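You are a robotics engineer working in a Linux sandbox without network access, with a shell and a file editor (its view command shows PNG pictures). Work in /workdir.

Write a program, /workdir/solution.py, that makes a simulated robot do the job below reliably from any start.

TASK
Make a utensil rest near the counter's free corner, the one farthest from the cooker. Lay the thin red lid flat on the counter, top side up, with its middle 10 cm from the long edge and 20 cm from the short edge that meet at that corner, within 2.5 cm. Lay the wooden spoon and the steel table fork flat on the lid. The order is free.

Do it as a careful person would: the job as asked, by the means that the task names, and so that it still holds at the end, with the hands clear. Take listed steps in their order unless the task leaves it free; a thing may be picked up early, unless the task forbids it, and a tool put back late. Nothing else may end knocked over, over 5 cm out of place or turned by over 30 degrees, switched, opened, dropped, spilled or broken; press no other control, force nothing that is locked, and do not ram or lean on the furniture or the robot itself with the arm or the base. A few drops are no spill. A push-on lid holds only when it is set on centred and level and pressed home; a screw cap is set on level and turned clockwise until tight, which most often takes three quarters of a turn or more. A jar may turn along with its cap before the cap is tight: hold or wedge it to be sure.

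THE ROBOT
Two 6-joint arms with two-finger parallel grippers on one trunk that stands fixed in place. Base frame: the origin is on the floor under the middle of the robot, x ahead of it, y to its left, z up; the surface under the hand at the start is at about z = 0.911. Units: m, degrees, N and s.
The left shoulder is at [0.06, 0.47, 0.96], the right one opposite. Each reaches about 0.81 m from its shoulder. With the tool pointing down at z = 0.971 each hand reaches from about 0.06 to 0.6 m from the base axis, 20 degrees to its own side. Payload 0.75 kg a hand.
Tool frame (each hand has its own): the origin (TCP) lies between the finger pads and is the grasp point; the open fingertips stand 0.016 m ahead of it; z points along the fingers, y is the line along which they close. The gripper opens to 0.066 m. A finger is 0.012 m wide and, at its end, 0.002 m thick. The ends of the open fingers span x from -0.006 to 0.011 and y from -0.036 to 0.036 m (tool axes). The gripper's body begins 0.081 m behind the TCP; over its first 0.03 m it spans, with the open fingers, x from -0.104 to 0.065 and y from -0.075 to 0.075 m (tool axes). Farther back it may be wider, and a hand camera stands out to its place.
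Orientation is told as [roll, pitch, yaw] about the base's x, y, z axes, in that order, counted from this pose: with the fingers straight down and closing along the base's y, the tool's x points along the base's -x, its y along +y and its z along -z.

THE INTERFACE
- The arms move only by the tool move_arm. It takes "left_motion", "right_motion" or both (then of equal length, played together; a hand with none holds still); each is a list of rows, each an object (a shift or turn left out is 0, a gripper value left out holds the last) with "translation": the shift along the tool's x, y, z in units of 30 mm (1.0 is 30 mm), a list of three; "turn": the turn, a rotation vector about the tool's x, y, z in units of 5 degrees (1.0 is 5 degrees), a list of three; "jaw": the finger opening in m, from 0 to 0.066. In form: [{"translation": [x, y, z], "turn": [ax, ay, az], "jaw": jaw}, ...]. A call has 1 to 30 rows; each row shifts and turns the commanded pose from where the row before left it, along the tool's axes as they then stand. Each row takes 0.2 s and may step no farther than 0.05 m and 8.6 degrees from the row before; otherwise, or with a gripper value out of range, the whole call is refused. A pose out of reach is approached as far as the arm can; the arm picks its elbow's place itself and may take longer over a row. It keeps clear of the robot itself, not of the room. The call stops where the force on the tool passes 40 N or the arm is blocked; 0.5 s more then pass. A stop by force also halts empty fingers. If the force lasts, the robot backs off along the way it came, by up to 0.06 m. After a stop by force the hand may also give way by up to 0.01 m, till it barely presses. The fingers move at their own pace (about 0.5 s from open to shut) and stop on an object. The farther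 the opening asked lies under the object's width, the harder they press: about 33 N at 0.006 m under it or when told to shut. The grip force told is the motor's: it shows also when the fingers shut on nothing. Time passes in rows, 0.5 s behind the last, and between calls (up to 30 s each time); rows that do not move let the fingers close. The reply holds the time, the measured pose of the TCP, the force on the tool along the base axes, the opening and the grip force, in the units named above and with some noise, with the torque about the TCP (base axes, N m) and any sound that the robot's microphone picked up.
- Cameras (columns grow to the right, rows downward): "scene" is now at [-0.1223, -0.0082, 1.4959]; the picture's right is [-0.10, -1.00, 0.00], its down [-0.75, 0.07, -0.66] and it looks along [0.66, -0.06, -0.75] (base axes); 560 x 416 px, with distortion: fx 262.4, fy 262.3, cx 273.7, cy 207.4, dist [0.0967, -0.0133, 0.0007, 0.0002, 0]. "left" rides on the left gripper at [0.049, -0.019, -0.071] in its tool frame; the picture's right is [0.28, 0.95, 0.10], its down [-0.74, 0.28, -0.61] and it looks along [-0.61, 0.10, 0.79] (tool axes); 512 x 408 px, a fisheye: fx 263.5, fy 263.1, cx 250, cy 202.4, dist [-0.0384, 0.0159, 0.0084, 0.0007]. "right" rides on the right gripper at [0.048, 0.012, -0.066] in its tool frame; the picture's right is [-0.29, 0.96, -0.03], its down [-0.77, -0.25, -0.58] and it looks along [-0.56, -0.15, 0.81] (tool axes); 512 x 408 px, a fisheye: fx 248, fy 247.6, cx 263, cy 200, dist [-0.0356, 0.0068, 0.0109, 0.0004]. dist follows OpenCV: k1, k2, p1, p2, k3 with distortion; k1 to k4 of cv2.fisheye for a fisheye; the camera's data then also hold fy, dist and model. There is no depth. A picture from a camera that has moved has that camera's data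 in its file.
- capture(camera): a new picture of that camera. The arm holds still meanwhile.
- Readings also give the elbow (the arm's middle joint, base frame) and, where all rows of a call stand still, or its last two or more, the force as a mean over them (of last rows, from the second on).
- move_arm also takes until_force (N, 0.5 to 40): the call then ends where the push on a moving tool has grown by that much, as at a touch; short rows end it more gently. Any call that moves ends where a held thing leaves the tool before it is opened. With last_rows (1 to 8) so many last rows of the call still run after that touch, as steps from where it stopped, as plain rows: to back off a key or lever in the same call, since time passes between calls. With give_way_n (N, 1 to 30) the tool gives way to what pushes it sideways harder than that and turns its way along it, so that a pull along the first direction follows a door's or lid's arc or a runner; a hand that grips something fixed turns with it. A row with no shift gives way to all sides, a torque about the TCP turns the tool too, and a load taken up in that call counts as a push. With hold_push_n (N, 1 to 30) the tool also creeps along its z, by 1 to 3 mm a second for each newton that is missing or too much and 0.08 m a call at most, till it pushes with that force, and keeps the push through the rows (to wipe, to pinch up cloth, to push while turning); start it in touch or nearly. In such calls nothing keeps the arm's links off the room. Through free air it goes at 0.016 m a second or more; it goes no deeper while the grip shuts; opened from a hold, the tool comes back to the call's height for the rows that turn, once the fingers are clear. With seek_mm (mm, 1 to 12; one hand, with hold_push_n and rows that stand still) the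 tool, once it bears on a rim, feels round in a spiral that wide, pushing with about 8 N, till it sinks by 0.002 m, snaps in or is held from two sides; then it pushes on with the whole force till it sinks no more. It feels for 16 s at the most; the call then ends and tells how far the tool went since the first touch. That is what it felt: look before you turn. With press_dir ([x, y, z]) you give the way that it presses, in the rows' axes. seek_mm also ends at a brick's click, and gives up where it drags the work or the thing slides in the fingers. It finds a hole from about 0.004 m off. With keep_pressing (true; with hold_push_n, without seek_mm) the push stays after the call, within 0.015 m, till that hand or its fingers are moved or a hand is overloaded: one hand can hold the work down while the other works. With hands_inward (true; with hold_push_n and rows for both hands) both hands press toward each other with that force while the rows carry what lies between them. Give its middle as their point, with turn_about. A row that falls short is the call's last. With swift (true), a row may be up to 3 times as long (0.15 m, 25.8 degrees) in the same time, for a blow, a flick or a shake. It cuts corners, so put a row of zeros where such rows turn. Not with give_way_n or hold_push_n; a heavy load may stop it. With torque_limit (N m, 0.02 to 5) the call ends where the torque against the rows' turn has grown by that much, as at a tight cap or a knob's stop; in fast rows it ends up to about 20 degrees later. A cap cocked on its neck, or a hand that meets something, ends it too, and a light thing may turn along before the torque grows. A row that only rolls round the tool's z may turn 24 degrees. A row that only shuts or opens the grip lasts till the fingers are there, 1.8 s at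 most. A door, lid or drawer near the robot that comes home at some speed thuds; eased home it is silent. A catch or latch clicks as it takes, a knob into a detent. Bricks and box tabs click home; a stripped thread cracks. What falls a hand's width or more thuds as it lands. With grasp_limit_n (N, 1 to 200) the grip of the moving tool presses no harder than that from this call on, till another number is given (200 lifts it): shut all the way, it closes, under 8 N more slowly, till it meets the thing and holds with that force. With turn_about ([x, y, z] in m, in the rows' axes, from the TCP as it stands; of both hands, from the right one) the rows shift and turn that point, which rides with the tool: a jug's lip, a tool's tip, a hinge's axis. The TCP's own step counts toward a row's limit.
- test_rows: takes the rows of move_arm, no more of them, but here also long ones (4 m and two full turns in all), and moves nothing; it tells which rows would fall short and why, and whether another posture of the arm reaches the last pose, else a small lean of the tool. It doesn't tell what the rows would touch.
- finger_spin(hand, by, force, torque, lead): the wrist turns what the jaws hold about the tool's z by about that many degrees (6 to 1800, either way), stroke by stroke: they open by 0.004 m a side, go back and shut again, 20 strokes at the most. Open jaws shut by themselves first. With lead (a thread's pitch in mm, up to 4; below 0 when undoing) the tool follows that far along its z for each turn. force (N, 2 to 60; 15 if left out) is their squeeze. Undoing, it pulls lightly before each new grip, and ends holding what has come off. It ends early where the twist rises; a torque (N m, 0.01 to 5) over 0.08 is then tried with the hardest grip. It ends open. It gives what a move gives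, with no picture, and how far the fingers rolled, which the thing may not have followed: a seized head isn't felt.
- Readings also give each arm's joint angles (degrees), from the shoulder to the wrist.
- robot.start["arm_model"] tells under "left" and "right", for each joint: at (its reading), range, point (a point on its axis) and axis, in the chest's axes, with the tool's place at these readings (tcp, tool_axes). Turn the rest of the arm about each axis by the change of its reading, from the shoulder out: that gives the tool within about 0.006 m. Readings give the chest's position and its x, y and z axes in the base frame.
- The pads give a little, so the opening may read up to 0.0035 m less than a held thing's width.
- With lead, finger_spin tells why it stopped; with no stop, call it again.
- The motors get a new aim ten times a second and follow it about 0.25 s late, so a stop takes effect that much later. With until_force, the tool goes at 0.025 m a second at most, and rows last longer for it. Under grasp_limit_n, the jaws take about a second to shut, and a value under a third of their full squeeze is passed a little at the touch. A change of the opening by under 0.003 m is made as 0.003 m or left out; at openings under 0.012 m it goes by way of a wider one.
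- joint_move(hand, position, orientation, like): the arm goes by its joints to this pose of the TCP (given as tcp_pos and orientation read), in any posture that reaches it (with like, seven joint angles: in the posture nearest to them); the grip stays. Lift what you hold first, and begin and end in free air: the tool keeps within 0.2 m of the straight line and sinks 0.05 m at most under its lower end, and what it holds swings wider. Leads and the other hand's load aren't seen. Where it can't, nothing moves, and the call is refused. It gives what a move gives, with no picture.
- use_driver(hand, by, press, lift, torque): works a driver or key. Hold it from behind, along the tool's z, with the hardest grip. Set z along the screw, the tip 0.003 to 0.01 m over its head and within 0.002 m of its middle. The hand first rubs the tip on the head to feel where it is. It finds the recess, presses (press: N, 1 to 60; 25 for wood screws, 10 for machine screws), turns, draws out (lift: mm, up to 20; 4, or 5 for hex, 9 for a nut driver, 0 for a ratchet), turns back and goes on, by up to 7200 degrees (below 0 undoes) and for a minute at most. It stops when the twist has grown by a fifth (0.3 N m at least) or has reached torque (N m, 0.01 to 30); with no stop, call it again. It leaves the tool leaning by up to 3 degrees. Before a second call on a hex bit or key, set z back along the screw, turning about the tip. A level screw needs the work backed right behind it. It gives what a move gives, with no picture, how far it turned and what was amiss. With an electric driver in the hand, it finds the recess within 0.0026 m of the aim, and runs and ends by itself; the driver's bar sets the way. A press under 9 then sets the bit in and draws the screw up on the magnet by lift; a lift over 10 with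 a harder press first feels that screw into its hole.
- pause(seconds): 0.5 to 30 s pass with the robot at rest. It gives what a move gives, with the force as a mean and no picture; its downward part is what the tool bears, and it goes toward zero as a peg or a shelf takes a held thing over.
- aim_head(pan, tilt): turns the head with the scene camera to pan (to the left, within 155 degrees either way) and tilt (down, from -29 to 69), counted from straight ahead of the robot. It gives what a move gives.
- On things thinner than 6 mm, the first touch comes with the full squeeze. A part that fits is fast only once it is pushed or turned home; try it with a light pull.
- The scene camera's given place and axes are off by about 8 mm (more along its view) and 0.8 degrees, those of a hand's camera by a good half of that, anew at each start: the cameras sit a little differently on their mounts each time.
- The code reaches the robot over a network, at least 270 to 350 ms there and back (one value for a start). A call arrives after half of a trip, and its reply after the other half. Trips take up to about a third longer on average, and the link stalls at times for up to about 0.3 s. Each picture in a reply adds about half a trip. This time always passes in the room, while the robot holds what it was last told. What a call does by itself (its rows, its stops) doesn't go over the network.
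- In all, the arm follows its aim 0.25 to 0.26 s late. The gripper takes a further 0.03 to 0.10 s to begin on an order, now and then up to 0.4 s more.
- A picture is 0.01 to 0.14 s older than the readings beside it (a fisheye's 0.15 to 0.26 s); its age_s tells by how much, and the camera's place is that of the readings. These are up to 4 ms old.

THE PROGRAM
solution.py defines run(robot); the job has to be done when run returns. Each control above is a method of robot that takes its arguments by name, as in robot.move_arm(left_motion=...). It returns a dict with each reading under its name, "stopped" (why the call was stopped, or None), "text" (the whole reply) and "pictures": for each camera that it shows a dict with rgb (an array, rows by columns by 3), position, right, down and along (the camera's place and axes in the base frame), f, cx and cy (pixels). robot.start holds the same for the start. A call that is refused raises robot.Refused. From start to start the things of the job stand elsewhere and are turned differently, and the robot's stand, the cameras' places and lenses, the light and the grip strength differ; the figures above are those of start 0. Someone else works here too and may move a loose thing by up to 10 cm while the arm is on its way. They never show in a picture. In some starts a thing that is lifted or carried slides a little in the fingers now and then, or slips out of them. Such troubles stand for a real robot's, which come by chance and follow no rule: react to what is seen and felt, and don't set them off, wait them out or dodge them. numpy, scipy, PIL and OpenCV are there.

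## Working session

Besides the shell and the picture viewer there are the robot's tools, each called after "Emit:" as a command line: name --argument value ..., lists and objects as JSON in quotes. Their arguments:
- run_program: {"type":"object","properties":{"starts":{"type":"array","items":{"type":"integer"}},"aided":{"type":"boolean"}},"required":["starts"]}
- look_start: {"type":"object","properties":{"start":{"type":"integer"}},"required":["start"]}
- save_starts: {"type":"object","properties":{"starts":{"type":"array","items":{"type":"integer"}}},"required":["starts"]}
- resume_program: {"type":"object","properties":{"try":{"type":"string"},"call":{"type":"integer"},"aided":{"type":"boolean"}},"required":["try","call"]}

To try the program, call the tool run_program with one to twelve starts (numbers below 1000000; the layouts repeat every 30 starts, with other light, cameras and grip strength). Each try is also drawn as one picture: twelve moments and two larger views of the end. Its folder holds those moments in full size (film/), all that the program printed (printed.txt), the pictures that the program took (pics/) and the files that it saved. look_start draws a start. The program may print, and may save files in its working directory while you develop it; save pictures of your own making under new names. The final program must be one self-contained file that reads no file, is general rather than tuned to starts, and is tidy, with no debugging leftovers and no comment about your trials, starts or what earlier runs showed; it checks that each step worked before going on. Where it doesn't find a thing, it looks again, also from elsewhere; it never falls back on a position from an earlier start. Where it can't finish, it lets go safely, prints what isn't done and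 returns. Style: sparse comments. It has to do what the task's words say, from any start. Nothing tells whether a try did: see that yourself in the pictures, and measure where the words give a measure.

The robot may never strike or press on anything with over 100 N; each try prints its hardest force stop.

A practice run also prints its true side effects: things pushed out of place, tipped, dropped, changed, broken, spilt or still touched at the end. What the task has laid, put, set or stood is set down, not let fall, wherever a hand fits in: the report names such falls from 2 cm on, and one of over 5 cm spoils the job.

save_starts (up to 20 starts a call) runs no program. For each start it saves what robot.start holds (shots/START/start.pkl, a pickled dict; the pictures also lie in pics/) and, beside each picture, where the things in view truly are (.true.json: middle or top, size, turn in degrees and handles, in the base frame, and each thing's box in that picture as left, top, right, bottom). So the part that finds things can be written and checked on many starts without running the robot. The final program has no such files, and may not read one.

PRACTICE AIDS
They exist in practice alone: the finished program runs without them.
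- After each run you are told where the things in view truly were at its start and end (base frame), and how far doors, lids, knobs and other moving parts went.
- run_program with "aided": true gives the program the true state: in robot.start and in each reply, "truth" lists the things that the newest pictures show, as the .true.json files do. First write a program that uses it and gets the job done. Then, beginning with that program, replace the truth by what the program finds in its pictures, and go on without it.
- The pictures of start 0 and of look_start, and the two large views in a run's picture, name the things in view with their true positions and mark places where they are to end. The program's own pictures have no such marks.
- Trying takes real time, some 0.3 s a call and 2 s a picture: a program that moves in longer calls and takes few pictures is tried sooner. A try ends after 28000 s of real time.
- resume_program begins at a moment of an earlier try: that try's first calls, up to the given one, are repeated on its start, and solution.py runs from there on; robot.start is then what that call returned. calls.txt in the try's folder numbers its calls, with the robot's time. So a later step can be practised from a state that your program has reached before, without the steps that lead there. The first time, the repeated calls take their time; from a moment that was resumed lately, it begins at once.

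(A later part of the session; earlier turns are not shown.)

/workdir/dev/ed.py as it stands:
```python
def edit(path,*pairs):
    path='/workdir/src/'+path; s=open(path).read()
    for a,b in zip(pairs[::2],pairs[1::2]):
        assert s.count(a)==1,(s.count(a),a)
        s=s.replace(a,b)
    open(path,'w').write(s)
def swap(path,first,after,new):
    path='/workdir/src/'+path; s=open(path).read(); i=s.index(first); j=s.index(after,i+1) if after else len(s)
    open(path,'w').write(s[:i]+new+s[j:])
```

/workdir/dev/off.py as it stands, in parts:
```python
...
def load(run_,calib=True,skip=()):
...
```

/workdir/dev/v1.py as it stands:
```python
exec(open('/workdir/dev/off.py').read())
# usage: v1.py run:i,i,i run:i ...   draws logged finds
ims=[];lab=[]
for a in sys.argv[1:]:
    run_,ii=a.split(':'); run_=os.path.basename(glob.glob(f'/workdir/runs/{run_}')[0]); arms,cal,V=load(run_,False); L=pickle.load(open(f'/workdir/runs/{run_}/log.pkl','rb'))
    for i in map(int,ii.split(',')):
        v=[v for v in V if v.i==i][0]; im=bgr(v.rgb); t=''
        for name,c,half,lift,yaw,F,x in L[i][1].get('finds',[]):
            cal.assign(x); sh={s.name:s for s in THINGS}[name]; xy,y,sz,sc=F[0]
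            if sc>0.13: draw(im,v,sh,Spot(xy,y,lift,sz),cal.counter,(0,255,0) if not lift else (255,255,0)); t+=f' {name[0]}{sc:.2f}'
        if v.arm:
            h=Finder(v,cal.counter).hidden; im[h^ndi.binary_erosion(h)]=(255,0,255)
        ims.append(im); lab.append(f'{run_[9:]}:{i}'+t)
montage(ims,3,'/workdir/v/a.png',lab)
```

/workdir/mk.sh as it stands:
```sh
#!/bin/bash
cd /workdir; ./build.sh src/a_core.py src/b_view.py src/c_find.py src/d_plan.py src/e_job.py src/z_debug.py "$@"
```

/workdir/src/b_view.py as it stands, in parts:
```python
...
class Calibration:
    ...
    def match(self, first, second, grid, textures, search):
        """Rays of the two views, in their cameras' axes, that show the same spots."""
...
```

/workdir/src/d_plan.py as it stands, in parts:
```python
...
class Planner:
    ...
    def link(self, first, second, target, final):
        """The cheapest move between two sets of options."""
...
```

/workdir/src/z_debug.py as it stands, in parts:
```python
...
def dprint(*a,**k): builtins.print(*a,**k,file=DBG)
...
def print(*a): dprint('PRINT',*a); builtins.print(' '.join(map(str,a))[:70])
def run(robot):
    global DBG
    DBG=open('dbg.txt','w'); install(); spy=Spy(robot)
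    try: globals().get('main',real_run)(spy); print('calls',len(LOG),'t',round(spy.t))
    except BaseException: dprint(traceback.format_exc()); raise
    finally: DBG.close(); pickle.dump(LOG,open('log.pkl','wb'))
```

Emit:
run_program --starts '[61,64,68,69,87,88]' --aided true

```text
start 61: the program crashed; ended at 90 s after 37 calls; force stops 0; side effects: none; picture: runs/015_start61/film.png
truly, at the start (base frame, m): lid middle [0.415, -0.2, 0.923], turned -58.0 degrees; laminate counter top [0.709, -0.342, 0.904], turned -85.0 degrees; wooden spoon middle [0.432, 0.041, 0.912], turned -155.0 degrees; fork middle [0.637, 0.182, 0.915], turned -149.0 degrees
truly, at the end (base frame, m): lid middle [0.359, 0.23, 0.923], turned -84.0 degrees; laminate counter top [0.709, -0.342, 0.904], turned -85.0 degrees; wooden spoon middle [0.432, 0.041, 0.912], turned -155.0 degrees; fork middle [0.637, 0.182, 0.915], turned -149.0 degrees
truly, parts that move: pepper mill head turns from 0 (shut) to 360 (open) degrees: 0 at the start, 0 to 0 on the way, 0 at the end
Traceback (most recent call last):
  File "solution.py", line 1325, in run
    try: globals().get('main',real_run)(spy); print('calls',len(LOG),'t',round(spy.t))
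         ~~~~~~~~~~~~~~~~~~~~~~~~~~~~~~^^^^^
  File "solution.py", line 1239, in run
    job.work()
    ~~~~~~~~^^
  File "solution.py", line 1226, in work
    self.attempt(self.advance, waiting[0])
    ~~~~~~~~~~~~^^^^^^^^^^^^^^^^^^^^^^^^^^
  File "solution.py", line 1230, in attempt
    step(*arguments)
    ~~~~^^^^^^^^^^^^
  File "solution.py", line 1282, in <lambda>
    old=getattr(cls,name); setattr(cls,name,lambda s,*a,**k: f(old,s,*a,**k))
                                                             ~^^^^^^^^^^^^^^
  File "solution.py", line 1302, in _
    try: return old(s,*a,**k)
                ~~~^^^^^^^^^^
  File "solution.py", line 1204, in advance
    move = self.next_move(shape, arms)
  File "solution.py", line 1105, in next_move
    move = self.plan(shape, arms[shape])
  File "solution.py", line 1282, in <lambda>
    old=getattr(cls,name); setattr(cls,name,lambda s,*a,**k: f(old,s,*a,**k))
                                                             ~^^^^^^^^^^^^^^
  File "solution.py", line 1311, in _
    t=time.process_time(); m=old(s,shape,*a,**k); g=GRASPS[shape]
                             ~~~^^^^^^^^^^^^^^^^
  File "solution.py", line 1100, in plan
    move = min(move, planner.indirect(arms, spot, self.arms, targets, taken), key=lambda move: move.cost)
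                     ~~~~~~~~~~~~~~~~^^^^^^^^^^^^^^^^^^^^^^^^^^^^^^^^^^^^^^^
  File "solution.py", line 847, in indirect
    cost += min(self.link(middle, end, None, True).cost for end in ends)
            ~~~^^^^^^^^^^^^^^^^^^^^^^^^^^^^^^^^^^^^^^^^^^^^^^^^^^^^^^^^^
  File "solution.py", line 847, in <genexpr>
    cost += min(self.link(middle, end, None, True).cost for end in ends)
                ~~~~~~~~~^^^^^^^^^^^^^^^^^^^^^^^^^
  File "solution.py", line 808, in link
    costs = np.where(self.grasps.level, costs + abs(wrap(target.yaw - self.corner.yaw, np.pi)), np.inf)
                                                         ^^^^^^^^^^
AttributeError: 'NoneType' object has no attribute 'yaw'

start 64: the program crashed; ended at 155 s after 60 calls; force stops 0; side effects: none; picture: runs/015_start64/film.png
truly, at the start (base frame, m): lid middle [0.349, -0.166, 0.928], turned -87.0 degrees; wooden spoon middle [0.605, 0.006, 0.917], turned -120.0 degrees; fork middle [0.661, 0.243, 0.92], turned -133.0 degrees; pepper mill head middle [0.556, -0.439, 1.052], turned to 0.0 degrees (shut 0.0, open 360.0)
truly, at the end (base frame, m): lid middle [0.385, 0.128, 0.928], turned -96.0 degrees; laminate counter top [0.706, -0.449, 0.909], turned -87.0 degrees; wooden spoon middle [0.605, 0.006, 0.917], turned -120.0 degrees; fork middle [0.661, 0.243, 0.92], turned -133.0 degrees
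truly, parts that move: pepper mill head turns from 0 (shut) to 360 (open) degrees: 0 at the start, 0 to 0 on the way, 0 at the end
the left arm stopped: stopped in row 5 (left hand): the held thing lef
Traceback (most recent call last):
  File "solution.py", line 1325, in run
    try: globals().get('main',real_run)(spy); print('calls',len(LOG),'t',round(spy.t))
         ~~~~~~~~~~~~~~~~~~~~~~~~~~~~~~^^^^^
  File "solution.py", line 1239, in run
    job.work()
    ~~~~~~~~^^
  File "solution.py", line 1226, in work
    self.attempt(self.advance, waiting[0])
    ~~~~~~~~~~~~^^^^^^^^^^^^^^^^^^^^^^^^^^
  File "solution.py", line 1230, in attempt
    step(*arguments)
    ~~~~^^^^^^^^^^^^
  File "solution.py", line 1282, in <lambda>
    old=getattr(cls,name); setattr(cls,name,lambda s,*a,**k: f(old,s,*a,**k))
                                                             ~^^^^^^^^^^^^^^
  File "solution.py", line 1302, in _
    try: return old(s,*a,**k)
                ~~~^^^^^^^^^^
  File "solution.py", line 1204, in advance
    move = self.next_move(shape, arms)
  File "solution.py", line 1105, in next_move
    move = self.plan(shape, arms[shape])
  File "solution.py", line 1282, in <lambda>
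    old=getattr(cls,name); setattr(cls,name,lambda s,*a,**k: f(old,s,*a,**k))
                                                             ~^^^^^^^^^^^^^^
  File "solution.py", line 1311, in _
    t=time.process_time(); m=old(s,shape,*a,**k); g=GRASPS[shape]
                             ~~~^^^^^^^^^^^^^^^^
  File "solution.py", line 1100, in plan
    move = min(move, planner.indirect(arms, spot, self.arms, targets, taken), key=lambda move: move.cost)
                     ~~~~~~~~~~~~~~~~^^^^^^^^^^^^^^^^^^^^^^^^^^^^^^^^^^^^^^^
  File "solution.py", line 847, in indirect
    cost += min(self.link(middle, end, None, True).cost for end in ends)
            ~~~^^^^^^^^^^^^^^^^^^^^^^^^^^^^^^^^^^^^^^^^^^^^^^^^^^^^^^^^^
  File "solution.py", line 847, in <genexpr>
    cost += min(self.link(middle, end, None, True).cost for end in ends)
                ~~~~~~~~~^^^^^^^^^^^^^^^^^^^^^^^^^
  File "solution.py", line 808, in link
    costs = np.where(self.grasps.level, costs + abs(wrap(target.yaw - self.corner.yaw, np.pi)), np.inf)
                                                         ^^^^^^^^^^
AttributeError: 'NoneType' object has no attribute 'yaw'

start 68: the program crashed; ended at 270 s after 109 calls; force stops 0; side effects: none; picture: runs/015_start68/film.png
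truly, at the start (base frame, m): lid middle [0.396, -0.36, 0.923], turned -89.0 degrees; laminate counter top [0.693, -0.546, 0.905], turned -91.0 degrees; wooden spoon middle [0.613, -0.124, 0.912], turned -52.0 degrees; fork middle [0.669, 0.089, 0.916], turned -30.0 degrees
truly, at the end (base frame, m): lid middle [0.359, 0.057, 0.923], turned -92.0 degrees; laminate counter top [0.693, -0.546, 0.905], turned -91.0 degrees; wooden spoon middle [0.613, -0.124, 0.912], turned -52.0 degrees; fork middle [0.443, 0.068, 0.906], turned -83.0 degrees
truly, parts that move: pepper mill head turns from 0 (shut) to 360 (open) degrees: 0 at the start, 0 to 0 on the way, 0 at the end
the fork has moved
the lid has moved
Traceback (most recent call last):
  File "solution.py", line 1325, in run
    try: globals().get('main',real_run)(spy); print('calls',len(LOG),'t',round(spy.t))
         ~~~~~~~~~~~~~~~~~~~~~~~~~~~~~~^^^^^
  File "solution.py", line 1239, in run
    job.work()
    ~~~~~~~~^^
  File "solution.py", line 1226, in work
    self.attempt(self.advance, waiting[0])
    ~~~~~~~~~~~~^^^^^^^^^^^^^^^^^^^^^^^^^^
  File "solution.py", line 1230, in attempt
    step(*arguments)
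    ~~~~^^^^^^^^^^^^
  File "solution.py", line 1282, in <lambda>
    old=getattr(cls,name); setattr(cls,name,lambda s,*a,**k: f(old,s,*a,**k))
                                                             ~^^^^^^^^^^^^^^
  File "solution.py", line 1302, in _
    try: return old(s,*a,**k)
                ~~~^^^^^^^^^^
  File "solution.py", line 1204, in advance
    move = self.next_move(shape, arms)
  File "solution.py", line 1115, in next_move
    move = self.plan(other, arms[other], keep_free=needed)
  File "solution.py", line 1282, in <lambda>
    old=getattr(cls,name); setattr(cls,name,lambda s,*a,**k: f(old,s,*a,**k))
                                                             ~^^^^^^^^^^^^^^
  File "solution.py", line 1311, in _
    t=time.process_time(); m=old(s,shape,*a,**k); g=GRASPS[shape]
                             ~~~^^^^^^^^^^^^^^^^
  File "solution.py", line 1100, in plan
    move = min(move, planner.indirect(arms, spot, self.arms, targets, taken), key=lambda move: move.cost)
                     ~~~~~~~~~~~~~~~~^^^^^^^^^^^^^^^^^^^^^^^^^^^^^^^^^^^^^^^
  File "solution.py", line 847, in indirect
    cost += min(self.link(middle, end, None, True).cost for end in ends)
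            ~~~^^^^^^^^^^^^^^^^^^^^^^^^^^^^^^^^^^^^^^^^^^^^^^^^^^^^^^^^^
  File "solution.py", line 847, in <genexpr>
    cost += min(self.link(middle, end, None, True).cost for end in ends)
                ~~~~~~~~~^^^^^^^^^^^^^^^^^^^^^^^^^
  File "solution.py", line 808, in link
    costs = np.where(self.grasps.level, costs + abs(wrap(target.yaw - self.corner.yaw, np.pi)), np.inf)
                                                         ^^^^^^^^^^
AttributeError: 'NoneType' object has no attribute 'yaw'

start 69: the program crashed; ended at 41 s after 15 calls; force stops 0; side effects: none; picture: runs/015_start69/film.png
truly, at the start (base frame, m): lid middle [0.434, -0.25, 0.93], turned -69.0 degrees; laminate counter top [0.718, -0.359, 0.911], turned -90.0 degrees; wooden spoon middle [0.564, -0.016, 0.919], turned -92.0 degrees; fork middle [0.726, 0.194, 0.923], turned 28.0 degrees; pepper mill head middle [0.583, -0.578, 1.054], turned to 0.0 degrees (shut 0.0, open 360.0); pepper mill middle [0.583, -0.578, 0.971], turned -89.0 degrees; salt shaker middle [0.636, -0.627, 0.955], turned -90.0 degrees; potato masher middle [0.645, -0.36, 0.941], turned 57.0 degrees
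truly, at the end (base frame, m): lid middle [0.434, -0.25, 0.93], turned -69.0 degrees; laminate counter top [0.718, -0.359, 0.911], turned -90.0 degrees; wooden spoon middle [0.564, -0.016, 0.919], turned -92.0 degrees; fork middle [0.726, 0.194, 0.923], turned 28.0 degrees; serving bowl middle [0.989, 0.289, 0.96], turned -98.0 degrees
truly, parts that move: pepper mill head turns from 0 (shut) to 360 (open) degrees: 0 at the start, 0 to 0 on the way, 0 at the end
Traceback (most recent call last):
  File "solution.py", line 1325, in run
    try: globals().get('main',real_run)(spy); print('calls',len(LOG),'t',round(spy.t))
         ~~~~~~~~~~~~~~~~~~~~~~~~~~~~~~^^^^^
  File "solution.py", line 1239, in run
    job.work()
    ~~~~~~~~^^
  File "solution.py", line 1226, in work
    self.attempt(self.advance, waiting[0])
    ~~~~~~~~~~~~^^^^^^^^^^^^^^^^^^^^^^^^^^
  File "solution.py", line 1230, in attempt
    step(*arguments)
    ~~~~^^^^^^^^^^^^
  File "solution.py", line 1282, in <lambda>
    old=getattr(cls,name); setattr(cls,name,lambda s,*a,**k: f(old,s,*a,**k))
                                                             ~^^^^^^^^^^^^^^
  File "solution.py", line 1302, in _
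    try: return old(s,*a,**k)
                ~~~^^^^^^^^^^
  File "solution.py", line 1204, in advance
    move = self.next_move(shape, arms)
  File "solution.py", line 1105, in next_move
    move = self.plan(shape, arms[shape])
  File "solution.py", line 1282, in <lambda>
    old=getattr(cls,name); setattr(cls,name,lambda s,*a,**k: f(old,s,*a,**k))
                                                             ~^^^^^^^^^^^^^^
  File "solution.py", line 1311, in _
    t=time.process_time(); m=old(s,shape,*a,**k); g=GRASPS[shape]
                             ~~~^^^^^^^^^^^^^^^^
  File "solution.py", line 1100, in plan
    move = min(move, planner.indirect(arms, spot, self.arms, targets, taken), key=lambda move: move.cost)
                     ~~~~~~~~~~~~~~~~^^^^^^^^^^^^^^^^^^^^^^^^^^^^^^^^^^^^^^^
  File "solution.py", line 847, in indirect
    cost += min(self.link(middle, end, None, True).cost for end in ends)
            ~~~^^^^^^^^^^^^^^^^^^^^^^^^^^^^^^^^^^^^^^^^^^^^^^^^^^^^^^^^^
  File "solution.py", line 847, in <genexpr>
    cost += min(self.link(middle, end, None, True).cost for end in ends)
                ~~~~~~~~~^^^^^^^^^^^^^^^^^^^^^^^^^
  File "solution.py", line 808, in link
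    costs = np.where(self.grasps.level, costs + abs(wrap(target.yaw - self.corner.yaw, np.pi)), np.inf)
                                                         ^^^^^^^^^^
AttributeError: 'NoneType' object has no attribute 'yaw'

start 87: the program crashed; ended at 142 s after 56 calls; force stops 0; side effects: wooden spoon doesn't lie flat; picture: runs/015_start87/film.png
truly, at the start (base frame, m): lid middle [0.331, -0.036, 0.93], turned -109.0 degrees; laminate counter top [0.627, -0.365, 0.912], turned -96.0 degrees; wooden spoon middle [0.484, 0.091, 0.92], turned -14.0 degrees; fork middle [0.688, 0.318, 0.922], turned 70.0 degrees; pepper mill head middle [0.499, -0.388, 1.055], turned to 0.0 degrees (shut 0.0, open 360.0); pepper mill middle [0.499, -0.388, 0.971], turned -119.0 degrees; salt shaker middle [0.502, -0.488, 0.956], turned -70.0 degrees
truly, at the end (base frame, m): lid middle [0.397, 0.265, 0.931], turned -95.0 degrees; laminate counter top [0.627, -0.365, 0.912], turned -96.0 degrees; wooden spoon middle [0.497, 0.126, 0.92], turned -38.0 degrees; fork middle [0.688, 0.318, 0.922], turned 70.0 degrees
truly, parts that move: pepper mill head turns from 0 (shut) to 360 (open) degrees: 0 at the start, 0 to 0 on the way, 0 at the end
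Traceback (most recent call last):
  File "solution.py", line 1325, in run
    try: globals().get('main',real_run)(spy); print('calls',len(LOG),'t',round(spy.t))
         ~~~~~~~~~~~~~~~~~~~~~~~~~~~~~~^^^^^
  File "solution.py", line 1239, in run
    job.work()
    ~~~~~~~~^^
  File "solution.py", line 1226, in work
    self.attempt(self.advance, waiting[0])
    ~~~~~~~~~~~~^^^^^^^^^^^^^^^^^^^^^^^^^^
  File "solution.py", line 1230, in attempt
    step(*arguments)
    ~~~~^^^^^^^^^^^^
  File "solution.py", line 1282, in <lambda>
    old=getattr(cls,name); setattr(cls,name,lambda s,*a,**k: f(old,s,*a,**k))
                                                             ~^^^^^^^^^^^^^^
  File "solution.py", line 1302, in _
    try: return old(s,*a,**k)
                ~~~^^^^^^^^^^
  File "solution.py", line 1204, in advance
    move = self.next_move(shape, arms)
  File "solution.py", line 1105, in next_move
    move = self.plan(shape, arms[shape])
  File "solution.py", line 1282, in <lambda>
    old=getattr(cls,name); setattr(cls,name,lambda s,*a,**k: f(old,s,*a,**k))
                                                             ~^^^^^^^^^^^^^^
  File "solution.py", line 1311, in _
    t=time.process_time(); m=old(s,shape,*a,**k); g=GRASPS[shape]
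                             ~~~^^^^^^^^^^^^^^^^
  File "solution.py", line 1100, in plan
    move = min(move, planner.indirect(arms, spot, self.arms, targets, taken), key=lambda move: move.cost)
                     ~~~~~~~~~~~~~~~~^^^^^^^^^^^^^^^^^^^^^^^^^^^^^^^^^^^^^^^
  File "solution.py", line 847, in indirect
    cost += min(self.link(middle, end, None, True).cost for end in ends)
            ~~~^^^^^^^^^^^^^^^^^^^^^^^^^^^^^^^^^^^^^^^^^^^^^^^^^^^^^^^^^
  File "solution.py", line 847, in <genexpr>
    cost += min(self.link(middle, end, None, True).cost for end in ends)
                ~~~~~~~~~^^^^^^^^^^^^^^^^^^^^^^^^^
  File "solution.py", line 808, in link
    costs = np.where(self.grasps.level, costs + abs(wrap(target.yaw - self.corner.yaw, np.pi)), np.inf)
                                                         ^^^^^^^^^^
AttributeError: 'NoneType' object has no attribute 'yaw'

start 88: the program crashed; ended at 39 s after 15 calls; force stops 0; side effects: none; picture: runs/015_start88/film.png
truly, at the start (base frame, m): lid middle [0.46, -0.203, 0.924], turned -95.0 degrees; laminate counter top [0.755, -0.356, 0.905], turned -89.0 degrees; wooden spoon middle [0.692, 0.117, 0.913], turned -41.0 degrees; fork middle [0.568, 0.012, 0.916], turned -160.0 degrees; pepper mill head middle [0.61, -0.51, 1.048], turned to 0.0 degrees (shut 0.0, open 360.0); pepper mill middle [0.61, -0.51, 0.965], turned -42.0 degrees; salt shaker middle [0.72, -0.566, 0.949], turned -48.0 degrees
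truly, at the end (base frame, m): lid middle [0.46, -0.203, 0.924], turned -95.0 degrees; laminate counter top [0.755, -0.356, 0.905], turned -89.0 degrees; wooden spoon middle [0.692, 0.117, 0.913], turned -41.0 degrees; fork middle [0.568, 0.012, 0.916], turned -160.0 degrees
truly, parts that move: pepper mill head turns from 0 (shut) to 360 (open) degrees: 0 at the start, 0 to 0 on the way, 0 at the end
Traceback (most recent call last):
  File "solution.py", line 1325, in run
    try: globals().get('main',real_run)(spy); print('calls',len(LOG),'t',round(spy.t))
         ~~~~~~~~~~~~~~~~~~~~~~~~~~~~~~^^^^^
  File "solution.py", line 1239, in run
    job.work()
    ~~~~~~~~^^
  File "solution.py", line 1226, in work
    self.attempt(self.advance, waiting[0])
    ~~~~~~~~~~~~^^^^^^^^^^^^^^^^^^^^^^^^^^
  File "solution.py", line 1230, in attempt
    step(*arguments)
    ~~~~^^^^^^^^^^^^
  File "solution.py", line 1282, in <lambda>
    old=getattr(cls,name); setattr(cls,name,lambda s,*a,**k: f(old,s,*a,**k))
                                                             ~^^^^^^^^^^^^^^
  File "solution.py", line 1302, in _
    try: return old(s,*a,**k)
                ~~~^^^^^^^^^^
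  File "solution.py", line 1204, in advance
    move = self.next_move(shape, arms)
  File "solution.py", line 1105, in next_move
    move = self.plan(shape, arms[shape])
  File "solution.py", line 1282, in <lambda>
    old=getattr(cls,name); setattr(cls,name,lambda s,*a,**k: f(old,s,*a,**k))
                                                             ~^^^^^^^^^^^^^^
  File "solution.py", line 1311, in _
    t=time.process_time(); m=old(s,shape,*a,**k); g=GRASPS[shape]
                             ~~~^^^^^^^^^^^^^^^^
  File "solution.py", line 1100, in plan
    move = min(move, planner.indirect(arms, spot, self.arms, targets, taken), key=lambda move: move.cost)
                     ~~~~~~~~~~~~~~~~^^^^^^^^^^^^^^^^^^^^^^^^^^^^^^^^^^^^^^^
  File "solution.py", line 847, in indirect
    cost += min(self.link(middle, end, None, True).cost for end in ends)
            ~~~^^^^^^^^^^^^^^^^^^^^^^^^^^^^^^^^^^^^^^^^^^^^^^^^^^^^^^^^^
  File "solution.py", line 847, in <genexpr>
    cost += min(self.link(middle, end, None, True).cost for end in ends)
                ~~~~~~~~~^^^^^^^^^^^^^^^^^^^^^^^^^
  File "solution.py", line 808, in link
    costs = np.where(self.grasps.level, costs + abs(wrap(target.yaw - self.corner.yaw, np.pi)), np.inf)
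                                                         ^^^^^^^^^^
AttributeError: 'NoneType' object has no attribute 'yaw'
```

```bash
cd /workdir && python3 - <<'EOF'
exec(open('/workdir/dev/ed.py').read())
edit('d_plan.py',"cost += min(self.link(middle, end, None, True).cost for end in ends)","cost += min(self.link(middle, end, target, True).cost for end, target in zip(ends, targets))")
edit('z_debug.py',"except BaseException: dprint(traceback.format_exc()); raise","except Exception as e: dprint(traceback.format_exc()); print('CRASH',repr(e))")
EOF
cat > dl.sh <<'EOF'
#!/bin/bash
# dl.sh run from to : debug lines between two call numbers
awk -v a=$2 -v b=$3 '{ if (match($0,/\[[0-9]+\]/) && RSTART<8) n=substr($0,RSTART+1,RLENGTH-2)+0; if (n>=a && n<=b) print }' /workdir/runs/$1/dbg.txt | sed -E 's/ +/ /g; s/\[ /[/g; s/ \]/]/g' | cut -c1-${4:-170}
EOF
chmod +x dl.sh; ./dl.sh 015_start64 27 44 230; echo; ./dl.sh 015_start87 28 50;  echo; ./dl.sh 015_start68 58 109 | grep -v "trace\|settle"
```

```text
[27] press t=75 left [0.2988 -0.1462 0.948] err [0.8 -0.2 0.2] [-0.3 -0.2 0.3] F [0.9, -2.4, 5.6] gap 0.0106 slack 18
[28] STOPPED stopped in row 5 (left hand): the held thing left the tool; the commanded pose is now the measured one
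[28] trace t=77 left [0.2985 -0.1453 0.9644] err [0. 0. 0.] [0. 0. 0.] F [-2.3, 6.7, -2.9] gap 0.0 slack 17
 TROUBLE in pick the left arm stopped: stopped in row 5 (left hand): the held thing left the tool; the commanded pose is now the measured one
 cal left [-0. 0.1 -0.4 0.1 2.1 2.1] [3.8 2.7 -1.7] [0.2 0.4 0.1] z 0.9108 pairs 11 n 575 med 0.58 in 0.97
[28] == let_go left
[29] grip t=79 left [0.2989 -0.1455 0.9629] err [0.4 -0.2 -1.5] [-0.1 -0.1 0.1] F [6.2, -14.6, 3.7] gap 0.016 slack 17
[30] trace t=81 left [0.2945 -0.1274 1.0203] err [-2.8 -0. 1.9] [-0.3 -0.1 -0.2] F [0.5, -0.7, -8.9] gap 0.016 slack 16
 TROUBLE in advance the left arm stopped: stopped in row 5 (left hand): the held thing left the tool; the commanded pose is now the measured one
PRINT the left arm stopped: stopped in row 5 (left hand): the held thing left the tool; the commanded pose is now the measured one
[30] == advance lid
 plan lid [] cost 1.25 right ([-0.024, 0.044], [0.5, 0.0, -0.87]) -> (0.384,0.135,93° l0.0 s0.00) GOAL 0.0s
[30] == inspect right
[31] trace t=83 left [0.2074 0.1001 1.1237] err [-0.2 1.6 3.7] [-1. -0.1 0.1] F [7.1, -16.1, 7.5] gap 0.0658 slack 8
[32] trace t=90 left [0.0484 0.8544 1.1191] err [-0.5 4.3 -20.9] [-2.9 -0.8 -0.1] F [-0.2, 8.5, 0.2] gap 0.0658 slack 20
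[33] trace t=97 right [0.2083 -0.1443 1.122] err [-0.4 -2.4 2.] [1.1 -0.3 -0.] F [7.8, 14.6, 9.9] gap 0.0661 slack 23
[33] == calibrate right 
[34] trace t=101 right [0.4142 -0.1672 1.0578] err [-3.1 -2.8 7.8] [1.6 -0. 0.5] F [-13.5, -10.4, -6.4] gap 0.0661 slack 28
[36] trace t=106 right [0.4173 -0.1665 1.0578] err [0. -2.1 7.8] [1.8 -0.3 -0.4] F [-0.6, -0.5, 3.7] gap 0.0661 slack 28
[38] trace t=111 right [0.4786 -0.1166 1.061] err [0.5 -4.1 11.] [1.6 -0.2 -0.2] F [-11.5, -10.8, -4.3] gap 0.0661 slack 30
 cal left [-0. 0.1 -0.4 0.1 2.1 2.1] [3.8 2.7 -2.1] [0.2 0.3 0.1] cal right [-0.9 -0.5 0.6 3.3 0.8 0.8] [4. -0.2 -2.3] [-0.4 -0.3 0.] z 0.9108 pairs 18 n 740 med 0.6 in 0.97
[40] trace t=117 right [0.2952 0.0754 1.1064] err [-0.5 -5.6 14.3] [1.1 -0.2 0.] F [-6.9, -20.0, -8.3] gap 0.0661 slack 13
 corner (0.268,0.329,-88° l0.0 s0.62)
 done [] lid at [0.4992 0.0556]
 plan lid [] cost 1.20 right ([-0.024, 0.044], [0.5, 0.0, -0.87]) -> (0.376,0.133,92° l0.0 s0.00) GOAL 0.0s
[41] == locate right lid
[42] trace t=121 right [0.3427 -0.1876 1.0878] err [0.7 -0.9 3.4] [1.4 0. -0.] F [12.7, 14.4, 5.2] gap 0.0661 slack 28
 [43] track spoon half 0.035 (0.606,-0.001,-126° l0.0 s0.27) seen 0.20 size 1.00 next [] err [6. 4.] -6° tilt 0 z [0.909, 0.925]
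 [43] find lid half 0.14 (0.343,-0.164,93° l0.0 s0.92) seen 1.00 size 1.02 next [0.2, 0.2] err [-3. -4.] 0° tilt 0 z [0.919, 0.936]
 plan lid [] cost 1.20 right ([-0.024, 0.044], [0.5, 0.0, -0.87]) -> (0.376,0.133,92° l0.0 s0.00) GOAL 0.0s
[43] == pick right lid 
[44] trace t=125 right [0.2986 -0.19 0.9947] err [-1.5 0.4 3.] [1.1 0.3 0.2] F [11.3, 9.1, 1.3] gap 0.0661 slack 24

 [28] find fork half 0.16 (0.752,0.008,85° l0.0 s0.13) seen 1.00 size 1.12 next [0.13, 0.13] err [-269. -166.] 15° tilt 0 z [0.912, 0.932]
[29] trace t=89 left [0.612 0.3176 1.0683] err [-0. -1.3 -4.7] [-0.2 0.8 0.2] F [17.6, -6.5, 0.7] gap 0.066 slack 15
 [30] find fork half 0.16 (0.686,0.326,70° l0.0 s0.67) seen 1.00 size 0.97 next [0.32, 0.08] err [7. 4.] 0° tilt 0 z [0.912, 0.932]
[30] == advance lid
 plan lid [] cost 0.04 left ([0.001, 0.044], [-0.1, 0.0, -0.99]) -> (0.406,0.280,82° l0.0 s0.00) GOAL 0.0s
[30] == inspect left
[31] trace t=96 left [0.3717 0.3616 1.1337] err [1.9 0.8 -2.] [-0.1 0.2 -0.2] F [14.4, -3.9, 6.9] gap 0.066 slack 21
 corner (0.316,0.474,-94° l0.0 s0.61)
 done [] lid at [0.5107 0.0658]
 plan lid [] cost 0.04 left ([0.001, 0.044], [-0.1, 0.0, -0.99]) -> (0.401,0.267,86° l0.0 s0.00) GOAL 0.0s
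[32] == locate left lid
[33] trace t=101 left [0.3227 0.0084 1.081] err [0.2 1.5 3.6] [-0.1 -0.6 0.] F [-12.1, 22.5, -12.9] gap 0.066 slack 11
 [34] track spoon half 0.035 (0.483,0.096,-14° l0.0 s0.40) seen 0.60 size 1.01 next [] err [-3. 5.] 0° tilt 0 z [0.912, 0.927]
 [34] find lid half 0.14 (0.337,-0.032,72° l0.0 s0.87) seen 0.97 size 1.03 next [0.2, 0.2] err [-5. 4.] 1° tilt 0 z [0.922, 0.938]
 plan lid [] cost 0.00 left ([0.0, 0.044], [0.0, 0.0, -1.0]) -> (0.401,0.267,86° l0.0 s0.00) GOAL 0.0s
[34] == pick left lid 
[35] trace t=106 left [0.2965 -0.0175 0.9948] err [1.4 1.2 5.2] [-0.2 -0.8 0.4] F [-2.2, 6.6, 2.1] gap 0.066 slack 10
 [36] track lid half 0.02 (0.338,-0.033,72° l0.0 s0.70) seen 0.88 size 1.03 next [] err [-5. 5.] 1° tilt 0 z [0.922, 0.938]
[37] trace t=108 left [0.2969 -0.02 0.9742] err [1. -0.3 4.6] [0. -0.6 0.1] F [9.2, -18.9, 6.1] gap 0.0501 slack 14
[39] settle t=110 left [0.2948 -0.0203 0.9706] err [-1. -0.6 1.] [-0.1 0.1 -0.2] F [-2.5, 2.7, -7.5] gap 0.0501 slack 15
[40] trace t=112 left [0.2946 -0.0209 0.9538] err [-1.2 -1.2 1.2] [0.2 0.2 -0.1] F [11.8, -26.6, 4.1] gap 0.0501 slack 18
[41] press t=115 left [0.2947 -0.0207 0.952] err [-1.1 -1. -0.6] [-0.8 -0.3 -0.2] F [9.6, -21.2, 11.0] gap 0.0498 slack 20
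[42] press t=117 left [0.2951 -0.0211 0.952] err [0.4 -0.4 0.1] [-0.3 -0. -0.] F [10.8, -22.7, 9.3] gap 0.0108 slack 21
[43] trace t=119 left [0.2942 -0.021 0.9962] err [-0.9 0.1 22.2] [-1. -0.2 -0.] F [-11.8, 24.8, -9.1] gap 0.0108 slack 12
[45] settle t=121 left [0.2956 -0.0215 0.9734] err [0.5 -0.4 -0.6] [0.2 0. -0.] F [2.0, -4.8, 5.6] gap 0.0108 slack 15
 cal left [0.4 0.2 -0.3 1.1 0.4 0.8] [1.5 2.2 -1.2] [-0.2 0.1 0.] cal right [0.7 -0.2 0.6 0.2 -3.5 -2.5] [-2.5 0.3 -1.9] [-0.2 -0.3 -0.1] z 0.9106 pairs 33 n 1007 med 0.5
[45] == place left lid 
[46] trace t=125 left [0.3561 0.2689 0.9568] err [-0.6 -1.3 -8.8] [0.5 0.8 -0.1] F [11.7, -8.7, -1.6] gap 0.0108 slack 35
[47] trace t=127 left [0.3557 0.2695 0.9542] err [-1. -0.7 -7.4] [0.5 0.7 -0.1] F [4.8, -4.0, 3.2] gap 0.0108 slack 35
[50] settle t=130 left [0.3562 0.2704 0.9609] err [-0.5 0.2 -0.7] [0.1 0.2 0.1] F [2.5, -2.9, -6.2] gap 0.0108 slack 35

 [59] track fork half 0.02 (0.652,0.091,-28° l0.0 s0.22) seen 0.96 size 0.99 next [] err [64. 16.] -0° tilt 0 z [0.904, 0.927]
 TROUBLE in pick the fork has moved
 cal left [-0.1 0.5 0.1 4. 0.8 -1.3] [0.3 -4.1 3.] [0.1 0.4 -0.] cal right [2.1 1. 0. -2.8 -5.5 1.7] [0.5 2.8 -3.6] [-0.1 0.1 0.1] z 0.8993 pairs 36 n 1259 med 0.52 in 0.
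[59] == let_go left
[60] grip t=174 left [0.6269 0.1237 0.9626] err [-2.4 -3.3 6.4] [-1.1 -0.3 -0.3] F [-26.0, 14.6, -6.1] gap 0.066 slack 10
 TROUBLE in advance the fork has moved
PRINT the fork has moved
[61] == advance fork
 plan fork [] cost 1.66 left ([-0.049, 0.0], [0.5, 0.0, -0.87]) -> (0.433,0.076,-89° l0.025 s0.00) GOAL 0.0s
[61] == inspect left
 corner (0.318,0.267,-90° l0.0 s0.73)
 [63] find lid half 0.12 (0.422,0.068,91° l0.0 s0.63) seen 0.81 size 1.03 next [0.2, 0.2] err [-9. 6.] 1° tilt 0 z [0.914, 0.931]
 done ['lid'] lid at [0.1989 0.1046]
 plan fork [] cost 1.66 left ([-0.049, 0.0], [0.5, 0.0, -0.87]) -> (0.433,0.076,-89° l0.025 s0.00) GOAL 0.0s
[63] == locate left fork
 [65] track spoon half 0.035 (0.614,-0.109,-54° l0.0 s0.25) seen 0.16 size 0.98 next [] err [-11. 10.] -2° tilt 0 z [0.904, 0.92]
 [65] find fork half 0.14 (0.592,0.121,-27° l0.0 s0.89) seen 1.00 size 1.00 next [0.13, 0.09] err [-3. 14.] 1° tilt 0 z [0.904, 0.927]
 plan fork [] cost 0.50 left ([-0.017, 0.0], [0.31, 0.0, -0.95]) -> (0.433,0.076,-89° l0.025 s0.00) GOAL 0.0s
[65] == pick left fork 
 [67] track fork half 0.02 (0.593,0.120,-27° l0.0 s0.83) seen 0.96 size 1.00 next [] err [-2. 14.] 1° tilt 0 z [0.904, 0.927]
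[72] press t=200 left [0.5785 0.1278 0.9184] err [1. -0.3 -0.9] [-0. -0.5 -0.1] F [16.1, -11.0, 13.0] gap 0.0299 slack 18
[73] grip t=202 left [0.576 0.1239 0.9183] err [-2.4 -3.5 -0.] [-0.4 0.2 -0.3] F [2.5, -3.5, 5.3] gap 0.0071 slack 18
 cal left [-0.1 0.6 -0.1 4. 0.9 -1.4] [0.2 -4.1 2.4] [0.2 0.4 -0.1] cal right [2.1 1. -0.1 -2.8 -5.4 1.7] [0.5 2.9 -3.8] [-0.1 0.1 0.1] z 0.8999 pairs 44 n 1527 med 0.51 
[76] == place left fork 
 [78] track lid half 0.02 (0.416,0.067,96° l0.0 s0.10) seen 0.45 size 1.03 next [] err [-12. 46.] 11° tilt 0 z [0.914, 0.931]
 TROUBLE in place the lid has moved
[78] == place left fork 
[83] == let_go left
[84] grip t=222 left [0.5783 0.1278 0.9193] err [0.8 -0.4 2.3] [0. -0.2 0.1] F [-16.7, 11.2, -4.3] gap 0.0232 slack 17
 TROUBLE in advance the lid has moved
PRINT the lid has moved
[85] == advance fork
 plan fork [] cost 0.49 left ([-0.017, 0.0], [0.31, 0.0, -0.95]) -> (0.433,0.076,-89° l0.025 s0.00) GOAL 0.0s
[85] == inspect left
 corner (0.317,0.265,-90° l0.0 s0.73)
 [87] find lid half 0.12 (0.374,0.066,86° l0.0 s0.94) seen 1.00 size 1.03 next [0.2, 0.2] err [-8. 6.] 1° tilt 0 z [0.914, 0.931]
 done [] lid at [0.1996 0.0562]
 plan fork [] cost 0.48 left ([-0.017, 0.0], [0.31, 0.0, -0.95]) -> (0.429,0.074,-90° l0.025 s0.00) GOAL 0.0s
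[87] == locate left fork
 [89] track lid half 0.035 (0.373,0.067,87° l0.0 s0.49) seen 0.62 size 1.03 next [] err [-8. 5.] 2° tilt 0 z [0.914, 0.931]
 [89] track spoon half 0.035 (0.614,-0.110,-54° l0.0 s0.25) seen 0.11 size 0.98 next [] err [-10. 9.] -2° tilt 0 z [0.904, 0.92]
 [89] find fork half 0.14 (0.593,0.122,-27° l0.0 s0.70) seen 1.00 size 0.99 next [0.13, 0.12] err [-2. 14.] 1° tilt 0 z [0.904, 0.927]
 [89] find fork half 0.14 (0.582,0.120,-27° l0.025 s0.70) seen 1.00 size 0.88 next [0.12, 0.11] err [-11. 8.] 1° tilt 0 z [0.904, 0.927]
 plan fork [] cost 0.48 left ([-0.017, 0.0], [0.31, 0.0, -0.95]) -> (0.429,0.074,-90° l0.025 s0.00) GOAL 0.0s
[89] == pick left fork 
 [91] track fork half 0.02 (0.594,0.121,-27° l0.0 s0.82) seen 0.96 size 0.99 next [] err [-0. 14.] 1° tilt 0 z [0.904, 0.927]
[95] press t=246 left [0.5788 0.1289 0.9185] err [0.1 0.4 -1.] [-0.1 -0.1 -0.4] F [-19.6, 13.0, -2.0] gap 0.0299 slack 18
[96] grip t=248 left [0.578 0.1285 0.9181] err [-0.7 -0.1 -0.2] [-0.1 0.3 0.1] F [-22.3, 14.6, 0.3] gap 0.0071 slack 17
 cal left [-0.2 0.7 -0.2 4. 1. -1.4] [0.1 -4.1 2.3] [0.2 0.4 -0.] cal right [2.1 1. -0.1 -2.8 -5.3 1.7] [0.6 2.9 -3.7] [-0.1 0.1 0.1] z 0.9 pairs 53 n 1903 med 0.49 in 0.
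[99] == place left fork 
 [101] track lid half 0.02 (0.370,0.065,85° l0.0 s0.31) seen 0.36 size 1.03 next [] err [-6. 1.] 0° tilt 0 z [0.914, 0.931]
[105] == let_go left
[106] grip t=264 left [0.4228 0.0917 0.9435] err [-1.7 -0.3 1.4] [-0.3 -0.2 -0.1] F [-4.1, 3.8, 1.1] gap 0.023 slack 43
[107] == inspect left
 corner (0.317,0.265,-90° l0.0 s0.73)
 [109] find lid half 0.12 (0.364,0.063,89° l0.0 s0.93) seen 1.00 size 1.03 next [0.2, 0.2] err [-6. 5.] 1° tilt 0 z [0.914, 0.931]
 [109] find fork half 0.12 (0.445,0.073,99° l0.0 s0.14) seen 0.74 size 1.01 next [0.13, 0.12] err [-5. 3.] -178° tilt 175 z [0.886, 0.926]
 [109] find fork half 0.12 (0.434,0.079,99° l0.025 s0.15) seen 0.74 size 0.92 next [0.12, 0.12] err [-12. -7.] -178° tilt 175 z [0.886, 0.926]
 done [] lid at [0.2021 0.0483] fork [12. -65.] -179°
[109] == advance lid
 plan lid [] cost inf None None -> None 0.0s
 plan lid ['ignoring'] cost 0.00 left ([0.0, 0.044], [0.0, 0.0, -1.0]) -> (0.416,0.065,90° l0.0 s0.00) GOAL 0.0s
Traceback (most recent call last):
 File "solution.py", line 1325, in run
 try: globals().get('main',real_run)(spy); print('calls',len(LOG),'t',round(spy.t))
 ~~~~~~~~~~~~~~~~~~~~~~~~~~~~~~^^^^^
 File "solution.py", line 1239, in run
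 job.work()
 ~~~~~~~~^^
 File "solution.py", line 1226, in work
 self.attempt(self.advance, waiting[0])
 ~~~~~~~~~~~~^^^^^^^^^^^^^^^^^^^^^^^^^^
 File "solution.py", line 1230, in attempt
 step(*arguments)
 ~~~~^^^^^^^^^^^^
 File "solution.py", line 1282, in <lambda>
 old=getattr(cls,name); setattr(cls,name,lambda s,*a,**k: f(old,s,*a,**k))
 ~^^^^^^^^^^^^^^
 File "solution.py", line 1302, in _
 try: return old(s,*a,**k)
 ~~~^^^^^^^^^^
 File "solution.py", line 1204, in advance
 move = self.next_move(shape, arms)
 File "solution.py", line 1115, in next_move
 move = self.plan(other, arms[other], keep_free=needed)
 File "solution.py", line 1282, in <lambda>
 old=getattr(cls,name); setattr(cls,name,lambda s,*a,**k: f(old,s,*a,**k))
 ~^^^^^^^^^^^^^^
 File "solution.py", line 1311, in _
 t=time.process_time(); m=old(s,shape,*a,**k); g=GRASPS[shape]
 ~~~^^^^^^^^^^^^^^^^
 File "solution.py", line 1100, in plan
 move = min(move, planner.indirect(arms, spot, self.arms, targets, taken), key=lambda move: move.cost)
 ~~~~~~~~~~~~~~~~^^^^^^^^^^^^^^^^^^^^^^^^^^^^^^^^^^^^^^^
 File "solution.py", line 847, in indirect
 cost += min(self.link(middle, end, None, True).cost for end in ends)
 ~~~^^^^^^^^^^^^^^^^^^^^^^^^^^^^^^^^^^^^^^^^^^^^^^^^^^^^^^^^^
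 File "solution.py", line 847, in <genexpr>
 cost += min(self.link(middle, end, None, True).cost for end in ends)
 ~~~~~~~~~^^^^^^^^^^^^^^^^^^^^^^^^^
 File "solution.py", line 808, in link
 costs = np.where(self.grasps.level, costs + abs(wrap(target.yaw - self.corner.yaw, np.pi)), np.inf)
 ^^^^^^^^^^
AttributeError: 'NoneType' object has no attribute 'yaw'
```

```bash
cd /workdir && cat > dev/tr.py <<'EOF'
import pickle,sys
L=pickle.load(open(f'/workdir/runs/{sys.argv[1]}/log.pkl','rb')); last={}
for i in range(int(sys.argv[2]),min(len(L),int(sys.argv[3])+1)):
    n,k,r=L[i]
    for t in r.get('truth') or []:
        if t['name'] in('lid','fork','wooden spoon'):
            s=(t['centre'],t['yaw'],t['tilt'],t['foot_top_z'])
            if last.get(t['name'])!=s: print(i,n,t['name'],*s)
            last[t['name']]=s
EOF
python3 dev/tr.py 015_start68 55 109; ./dl.sh 015_start68 73 78; ./dl.sh 015_start68 96 106; python3 dev/tr.py 015_start87 34 56; python3 dev/tr.py 015_start64 20 44; python3 dev/v1.py 015_start68:78,101,109 015_start87:36,56 015_start64:21
```

```text
55 capture lid [0.416, 0.059, 0.923] -90.0 0 [0.914, 0.931]
55 capture wooden spoon [0.613, -0.124, 0.912] -52.0 0 [0.904, 0.92]
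55 capture fork [0.669, 0.089, 0.916] -30.0 0 [0.904, 0.927]
58 move_arm fork [0.588, 0.107, 0.916] -28.0 0 [0.904, 0.927]
73 move_arm fork [0.586, 0.104, 0.916] -28.0 0 [0.904, 0.927]
74 move_arm fork [0.588, 0.107, 0.947] -28.0 1 [0.935, 0.958]
75 move_arm fork [0.591, 0.107, 0.946] -28.0 1 [0.933, 0.958]
76 move_arm fork [0.588, 0.107, 0.935] -28.0 0 [0.923, 0.946]
77 move_arm lid [0.369, 0.059, 0.923] -95.0 0 [0.914, 0.931]
77 move_arm fork [0.428, 0.073, 0.938] -90.0 1 [0.925, 0.951]
78 capture fork [0.427, 0.073, 0.938] -90.0 1 [0.925, 0.952]
79 move_arm lid [0.368, 0.059, 0.923] -95.0 0 [0.914, 0.931]
79 move_arm fork [0.586, 0.108, 0.921] -29.0 1 [0.908, 0.933]
80 move_arm fork [0.586, 0.109, 0.916] -29.0 0 [0.904, 0.927]
81 move_arm fork [0.586, 0.111, 0.916] -28.0 0 [0.905, 0.927]
82 move_arm fork [0.588, 0.108, 0.928] -28.0 1 [0.916, 0.941]
83 move_arm fork [0.588, 0.108, 0.916] -28.0 0 [0.904, 0.927]
96 move_arm fork [0.588, 0.109, 0.916] -29.0 0 [0.904, 0.927]
97 move_arm fork [0.59, 0.109, 0.952] -29.0 0 [0.94, 0.964]
98 move_arm fork [0.59, 0.109, 0.932] -29.0 0 [0.921, 0.944]
99 move_arm fork [0.589, 0.109, 0.935] -29.0 0 [0.924, 0.947]
100 move_arm fork [0.426, 0.071, 0.946] -90.0 1 [0.934, 0.959]
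101 capture fork [0.425, 0.071, 0.946] -90.0 1 [0.934, 0.959]
102 move_arm fork [0.422, 0.07, 0.943] -91.0 1 [0.931, 0.956]
103 move_arm fork [0.419, 0.068, 0.948] -91.0 0 [0.936, 0.959]
104 move_arm lid [0.368, 0.059, 0.923] -95.0 0 [0.914, 0.932]
104 move_arm fork [0.419, 0.066, 0.942] -91.0 1 [0.931, 0.954]
105 move_arm lid [0.371, 0.059, 0.927] -94.0 10 [0.91, 0.943]
105 move_arm fork [0.418, 0.067, 0.94] -91.0 1 [0.928, 0.951]
106 move_arm lid [0.361, 0.056, 0.926] -91.0 8 [0.911, 0.942]
106 move_arm fork [0.443, 0.068, 0.906] -83.0 175 [0.886, 0.926]
107 move_arm lid [0.359, 0.057, 0.923] -92.0 0 [0.914, 0.931]
[73] grip t=202 left [0.576 0.1239 0.9183] err [-2.4 -3.5 -0.] [-0.4 0.2 -0.3] F [2.5, -3.5, 5.3] gap 0.0071 slack 18
[74] trace t=204 left [0.578 0.1271 0.9493] err [-0.3 -0.3 9.] [0.1 -0.3 0.1] F [-20.2, 12.6, -6.8] gap 0.0071 slack 13
[76] settle t=206 left [0.5777 0.1273 0.9375] err [-0.6 -0.1 -2.7] [0.1 0.3 -0.] F [6.2, -5.4, 4.2] gap 0.0071 slack 14
 cal left [-0.1 0.6 -0.1 4. 0.9 -1.4] [0.2 -4.1 2.4] [0.2 0.4 -0.1] cal right [2.1 1. -0.1 -2.8 -5.4 1.7] [0.5 2.9 -3.8] [-0.1 0.1 0.1] z 0.8999 pairs 44 n 1527 med 0.51 
[76] == place left fork 
[77] trace t=209 left [0.432 0.0979 0.9427] err [-0.9 4.7 -15.3] [1.1 1. 0.3] F [17.8, -14.6, -0.2] gap 0.0071 slack 41
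 [78] track lid half 0.02 (0.416,0.067,96° l0.0 s0.10) seen 0.45 size 1.03 next [] err [-12. 46.] 11° tilt 0 z [0.914, 0.931]
 TROUBLE in place the lid has moved
[78] == place left fork 
[96] grip t=248 left [0.578 0.1285 0.9181] err [-0.7 -0.1 -0.2] [-0.1 0.3 0.1] F [-22.3, 14.6, 0.3] gap 0.0071 slack 17
[97] trace t=250 left [0.5797 0.1294 0.9544] err [1. 0.9 14.1] [-0.1 -0.2 0.2] F [-24.9, 17.6, -6.6] gap 0.0071 slack 10
[99] settle t=252 left [0.5788 0.1294 0.9381] err [0.1 0.8 -2.3] [0.1 0.3 -0.] F [-17.8, 11.4, -5.7] gap 0.0071 slack 13
 cal left [-0.2 0.7 -0.2 4. 1. -1.4] [0.1 -4.1 2.3] [0.2 0.4 -0.] cal right [2.1 1. -0.1 -2.8 -5.3 1.7] [0.6 2.9 -3.7] [-0.1 0.1 0.1] z 0.9 pairs 53 n 1903 med 0.49 in 0.
[99] == place left fork 
[100] trace t=255 left [0.4301 0.0953 0.9506] err [1.1 3.7 -7.4] [0.6 0.2 0.3] F [15.5, -13.4, -1.8] gap 0.0071 slack 42
 [101] track lid half 0.02 (0.370,0.065,85° l0.0 s0.31) seen 0.36 size 1.03 next [] err [-6. 1.] 0° tilt 0 z [0.914, 0.931]
[102] trace t=257 left [0.4265 0.0947 0.9477] err [2.1 2.7 -6.4] [0.8 0.3 0.1] F [16.5, -13.4, 1.2] gap 0.0071 slack 42
[103] settle t=259 left [0.4236 0.0921 0.952] err [-0.9 0.1 -2.1] [0.1 0.1 -0.] F [14.4, -11.5, -0.8] gap 0.0071 slack 43
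[104] trace t=261 left [0.4237 0.0907 0.9463] err [-0.7 -1.3 4.3] [-0.4 -0.3 -0.] F [4.7, -2.3, 5.2] gap 0.0071 slack 43
[105] settle t=262 left [0.4228 0.0917 0.9436] err [-1.7 -0.3 1.5] [-0.3 -0.2 -0.1] F [4.6, -2.3, 5.4] gap 0.0071 slack 43
[105] == let_go left
[106] grip t=264 left [0.4228 0.0917 0.9435] err [-1.7 -0.3 1.4] [-0.3 -0.2 -0.1] F [-4.1, 3.8, 1.1] gap 0.023 slack 43
34 capture lid [0.331, -0.036, 0.93] -109.0 0 [0.922, 0.938]
34 capture wooden spoon [0.484, 0.091, 0.92] -14.0 0 [0.912, 0.927]
34 capture fork [0.688, 0.318, 0.922] 70.0 0 [0.912, 0.932]
42 move_arm lid [0.331, -0.036, 0.93] -108.0 1 [0.921, 0.94]
43 move_arm lid [0.33, -0.037, 0.975] -108.0 2 [0.964, 0.986]
44 move_arm lid [0.332, -0.037, 0.955] -108.0 1 [0.946, 0.965]
45 move_arm lid [0.332, -0.037, 0.952] -108.0 1 [0.942, 0.961]
46 move_arm lid [0.396, 0.264, 0.935] -94.0 2 [0.924, 0.946]
46 move_arm wooden spoon [0.497, 0.126, 0.92] -38.0 13 [0.906, 0.933]
47 move_arm lid [0.396, 0.265, 0.933] -95.0 1 [0.923, 0.942]
48 move_arm lid [0.396, 0.266, 0.933] -95.0 1 [0.923, 0.942]
49 move_arm lid [0.395, 0.266, 0.938] -94.0 1 [0.928, 0.947]
50 move_arm lid [0.396, 0.265, 0.94] -94.0 1 [0.931, 0.95]
51 move_arm lid [0.4, 0.264, 0.938] -94.0 2 [0.927, 0.948]
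52 move_arm lid [0.397, 0.266, 0.933] -94.0 2 [0.923, 0.943]
53 move_arm lid [0.397, 0.265, 0.931] -95.0 2 [0.921, 0.941]
20 move_arm lid [0.349, -0.166, 0.928] -87.0 0 [0.919, 0.936]
20 move_arm wooden spoon [0.605, 0.006, 0.917] -120.0 0 [0.909, 0.925]
20 move_arm fork [0.661, 0.243, 0.92] -133.0 0 [0.909, 0.931]
26 move_arm lid [0.349, -0.167, 0.928] -87.0 0 [0.919, 0.936]
27 move_arm lid [0.348, -0.169, 0.928] -87.0 1 [0.919, 0.938]
28 move_arm lid [0.347, -0.167, 0.928] -87.0 0 [0.919, 0.936]Traceback (most recent call last):
  File "/workdir/dev/v1.py", line 7, in <module>
    v=[v for v in V if v.i==i][0]; im=bgr(v.rgb); t=''
      ~~~~~~~~~~~~~~~~~~~~~~~~^^^
IndexError: list index out of range
```

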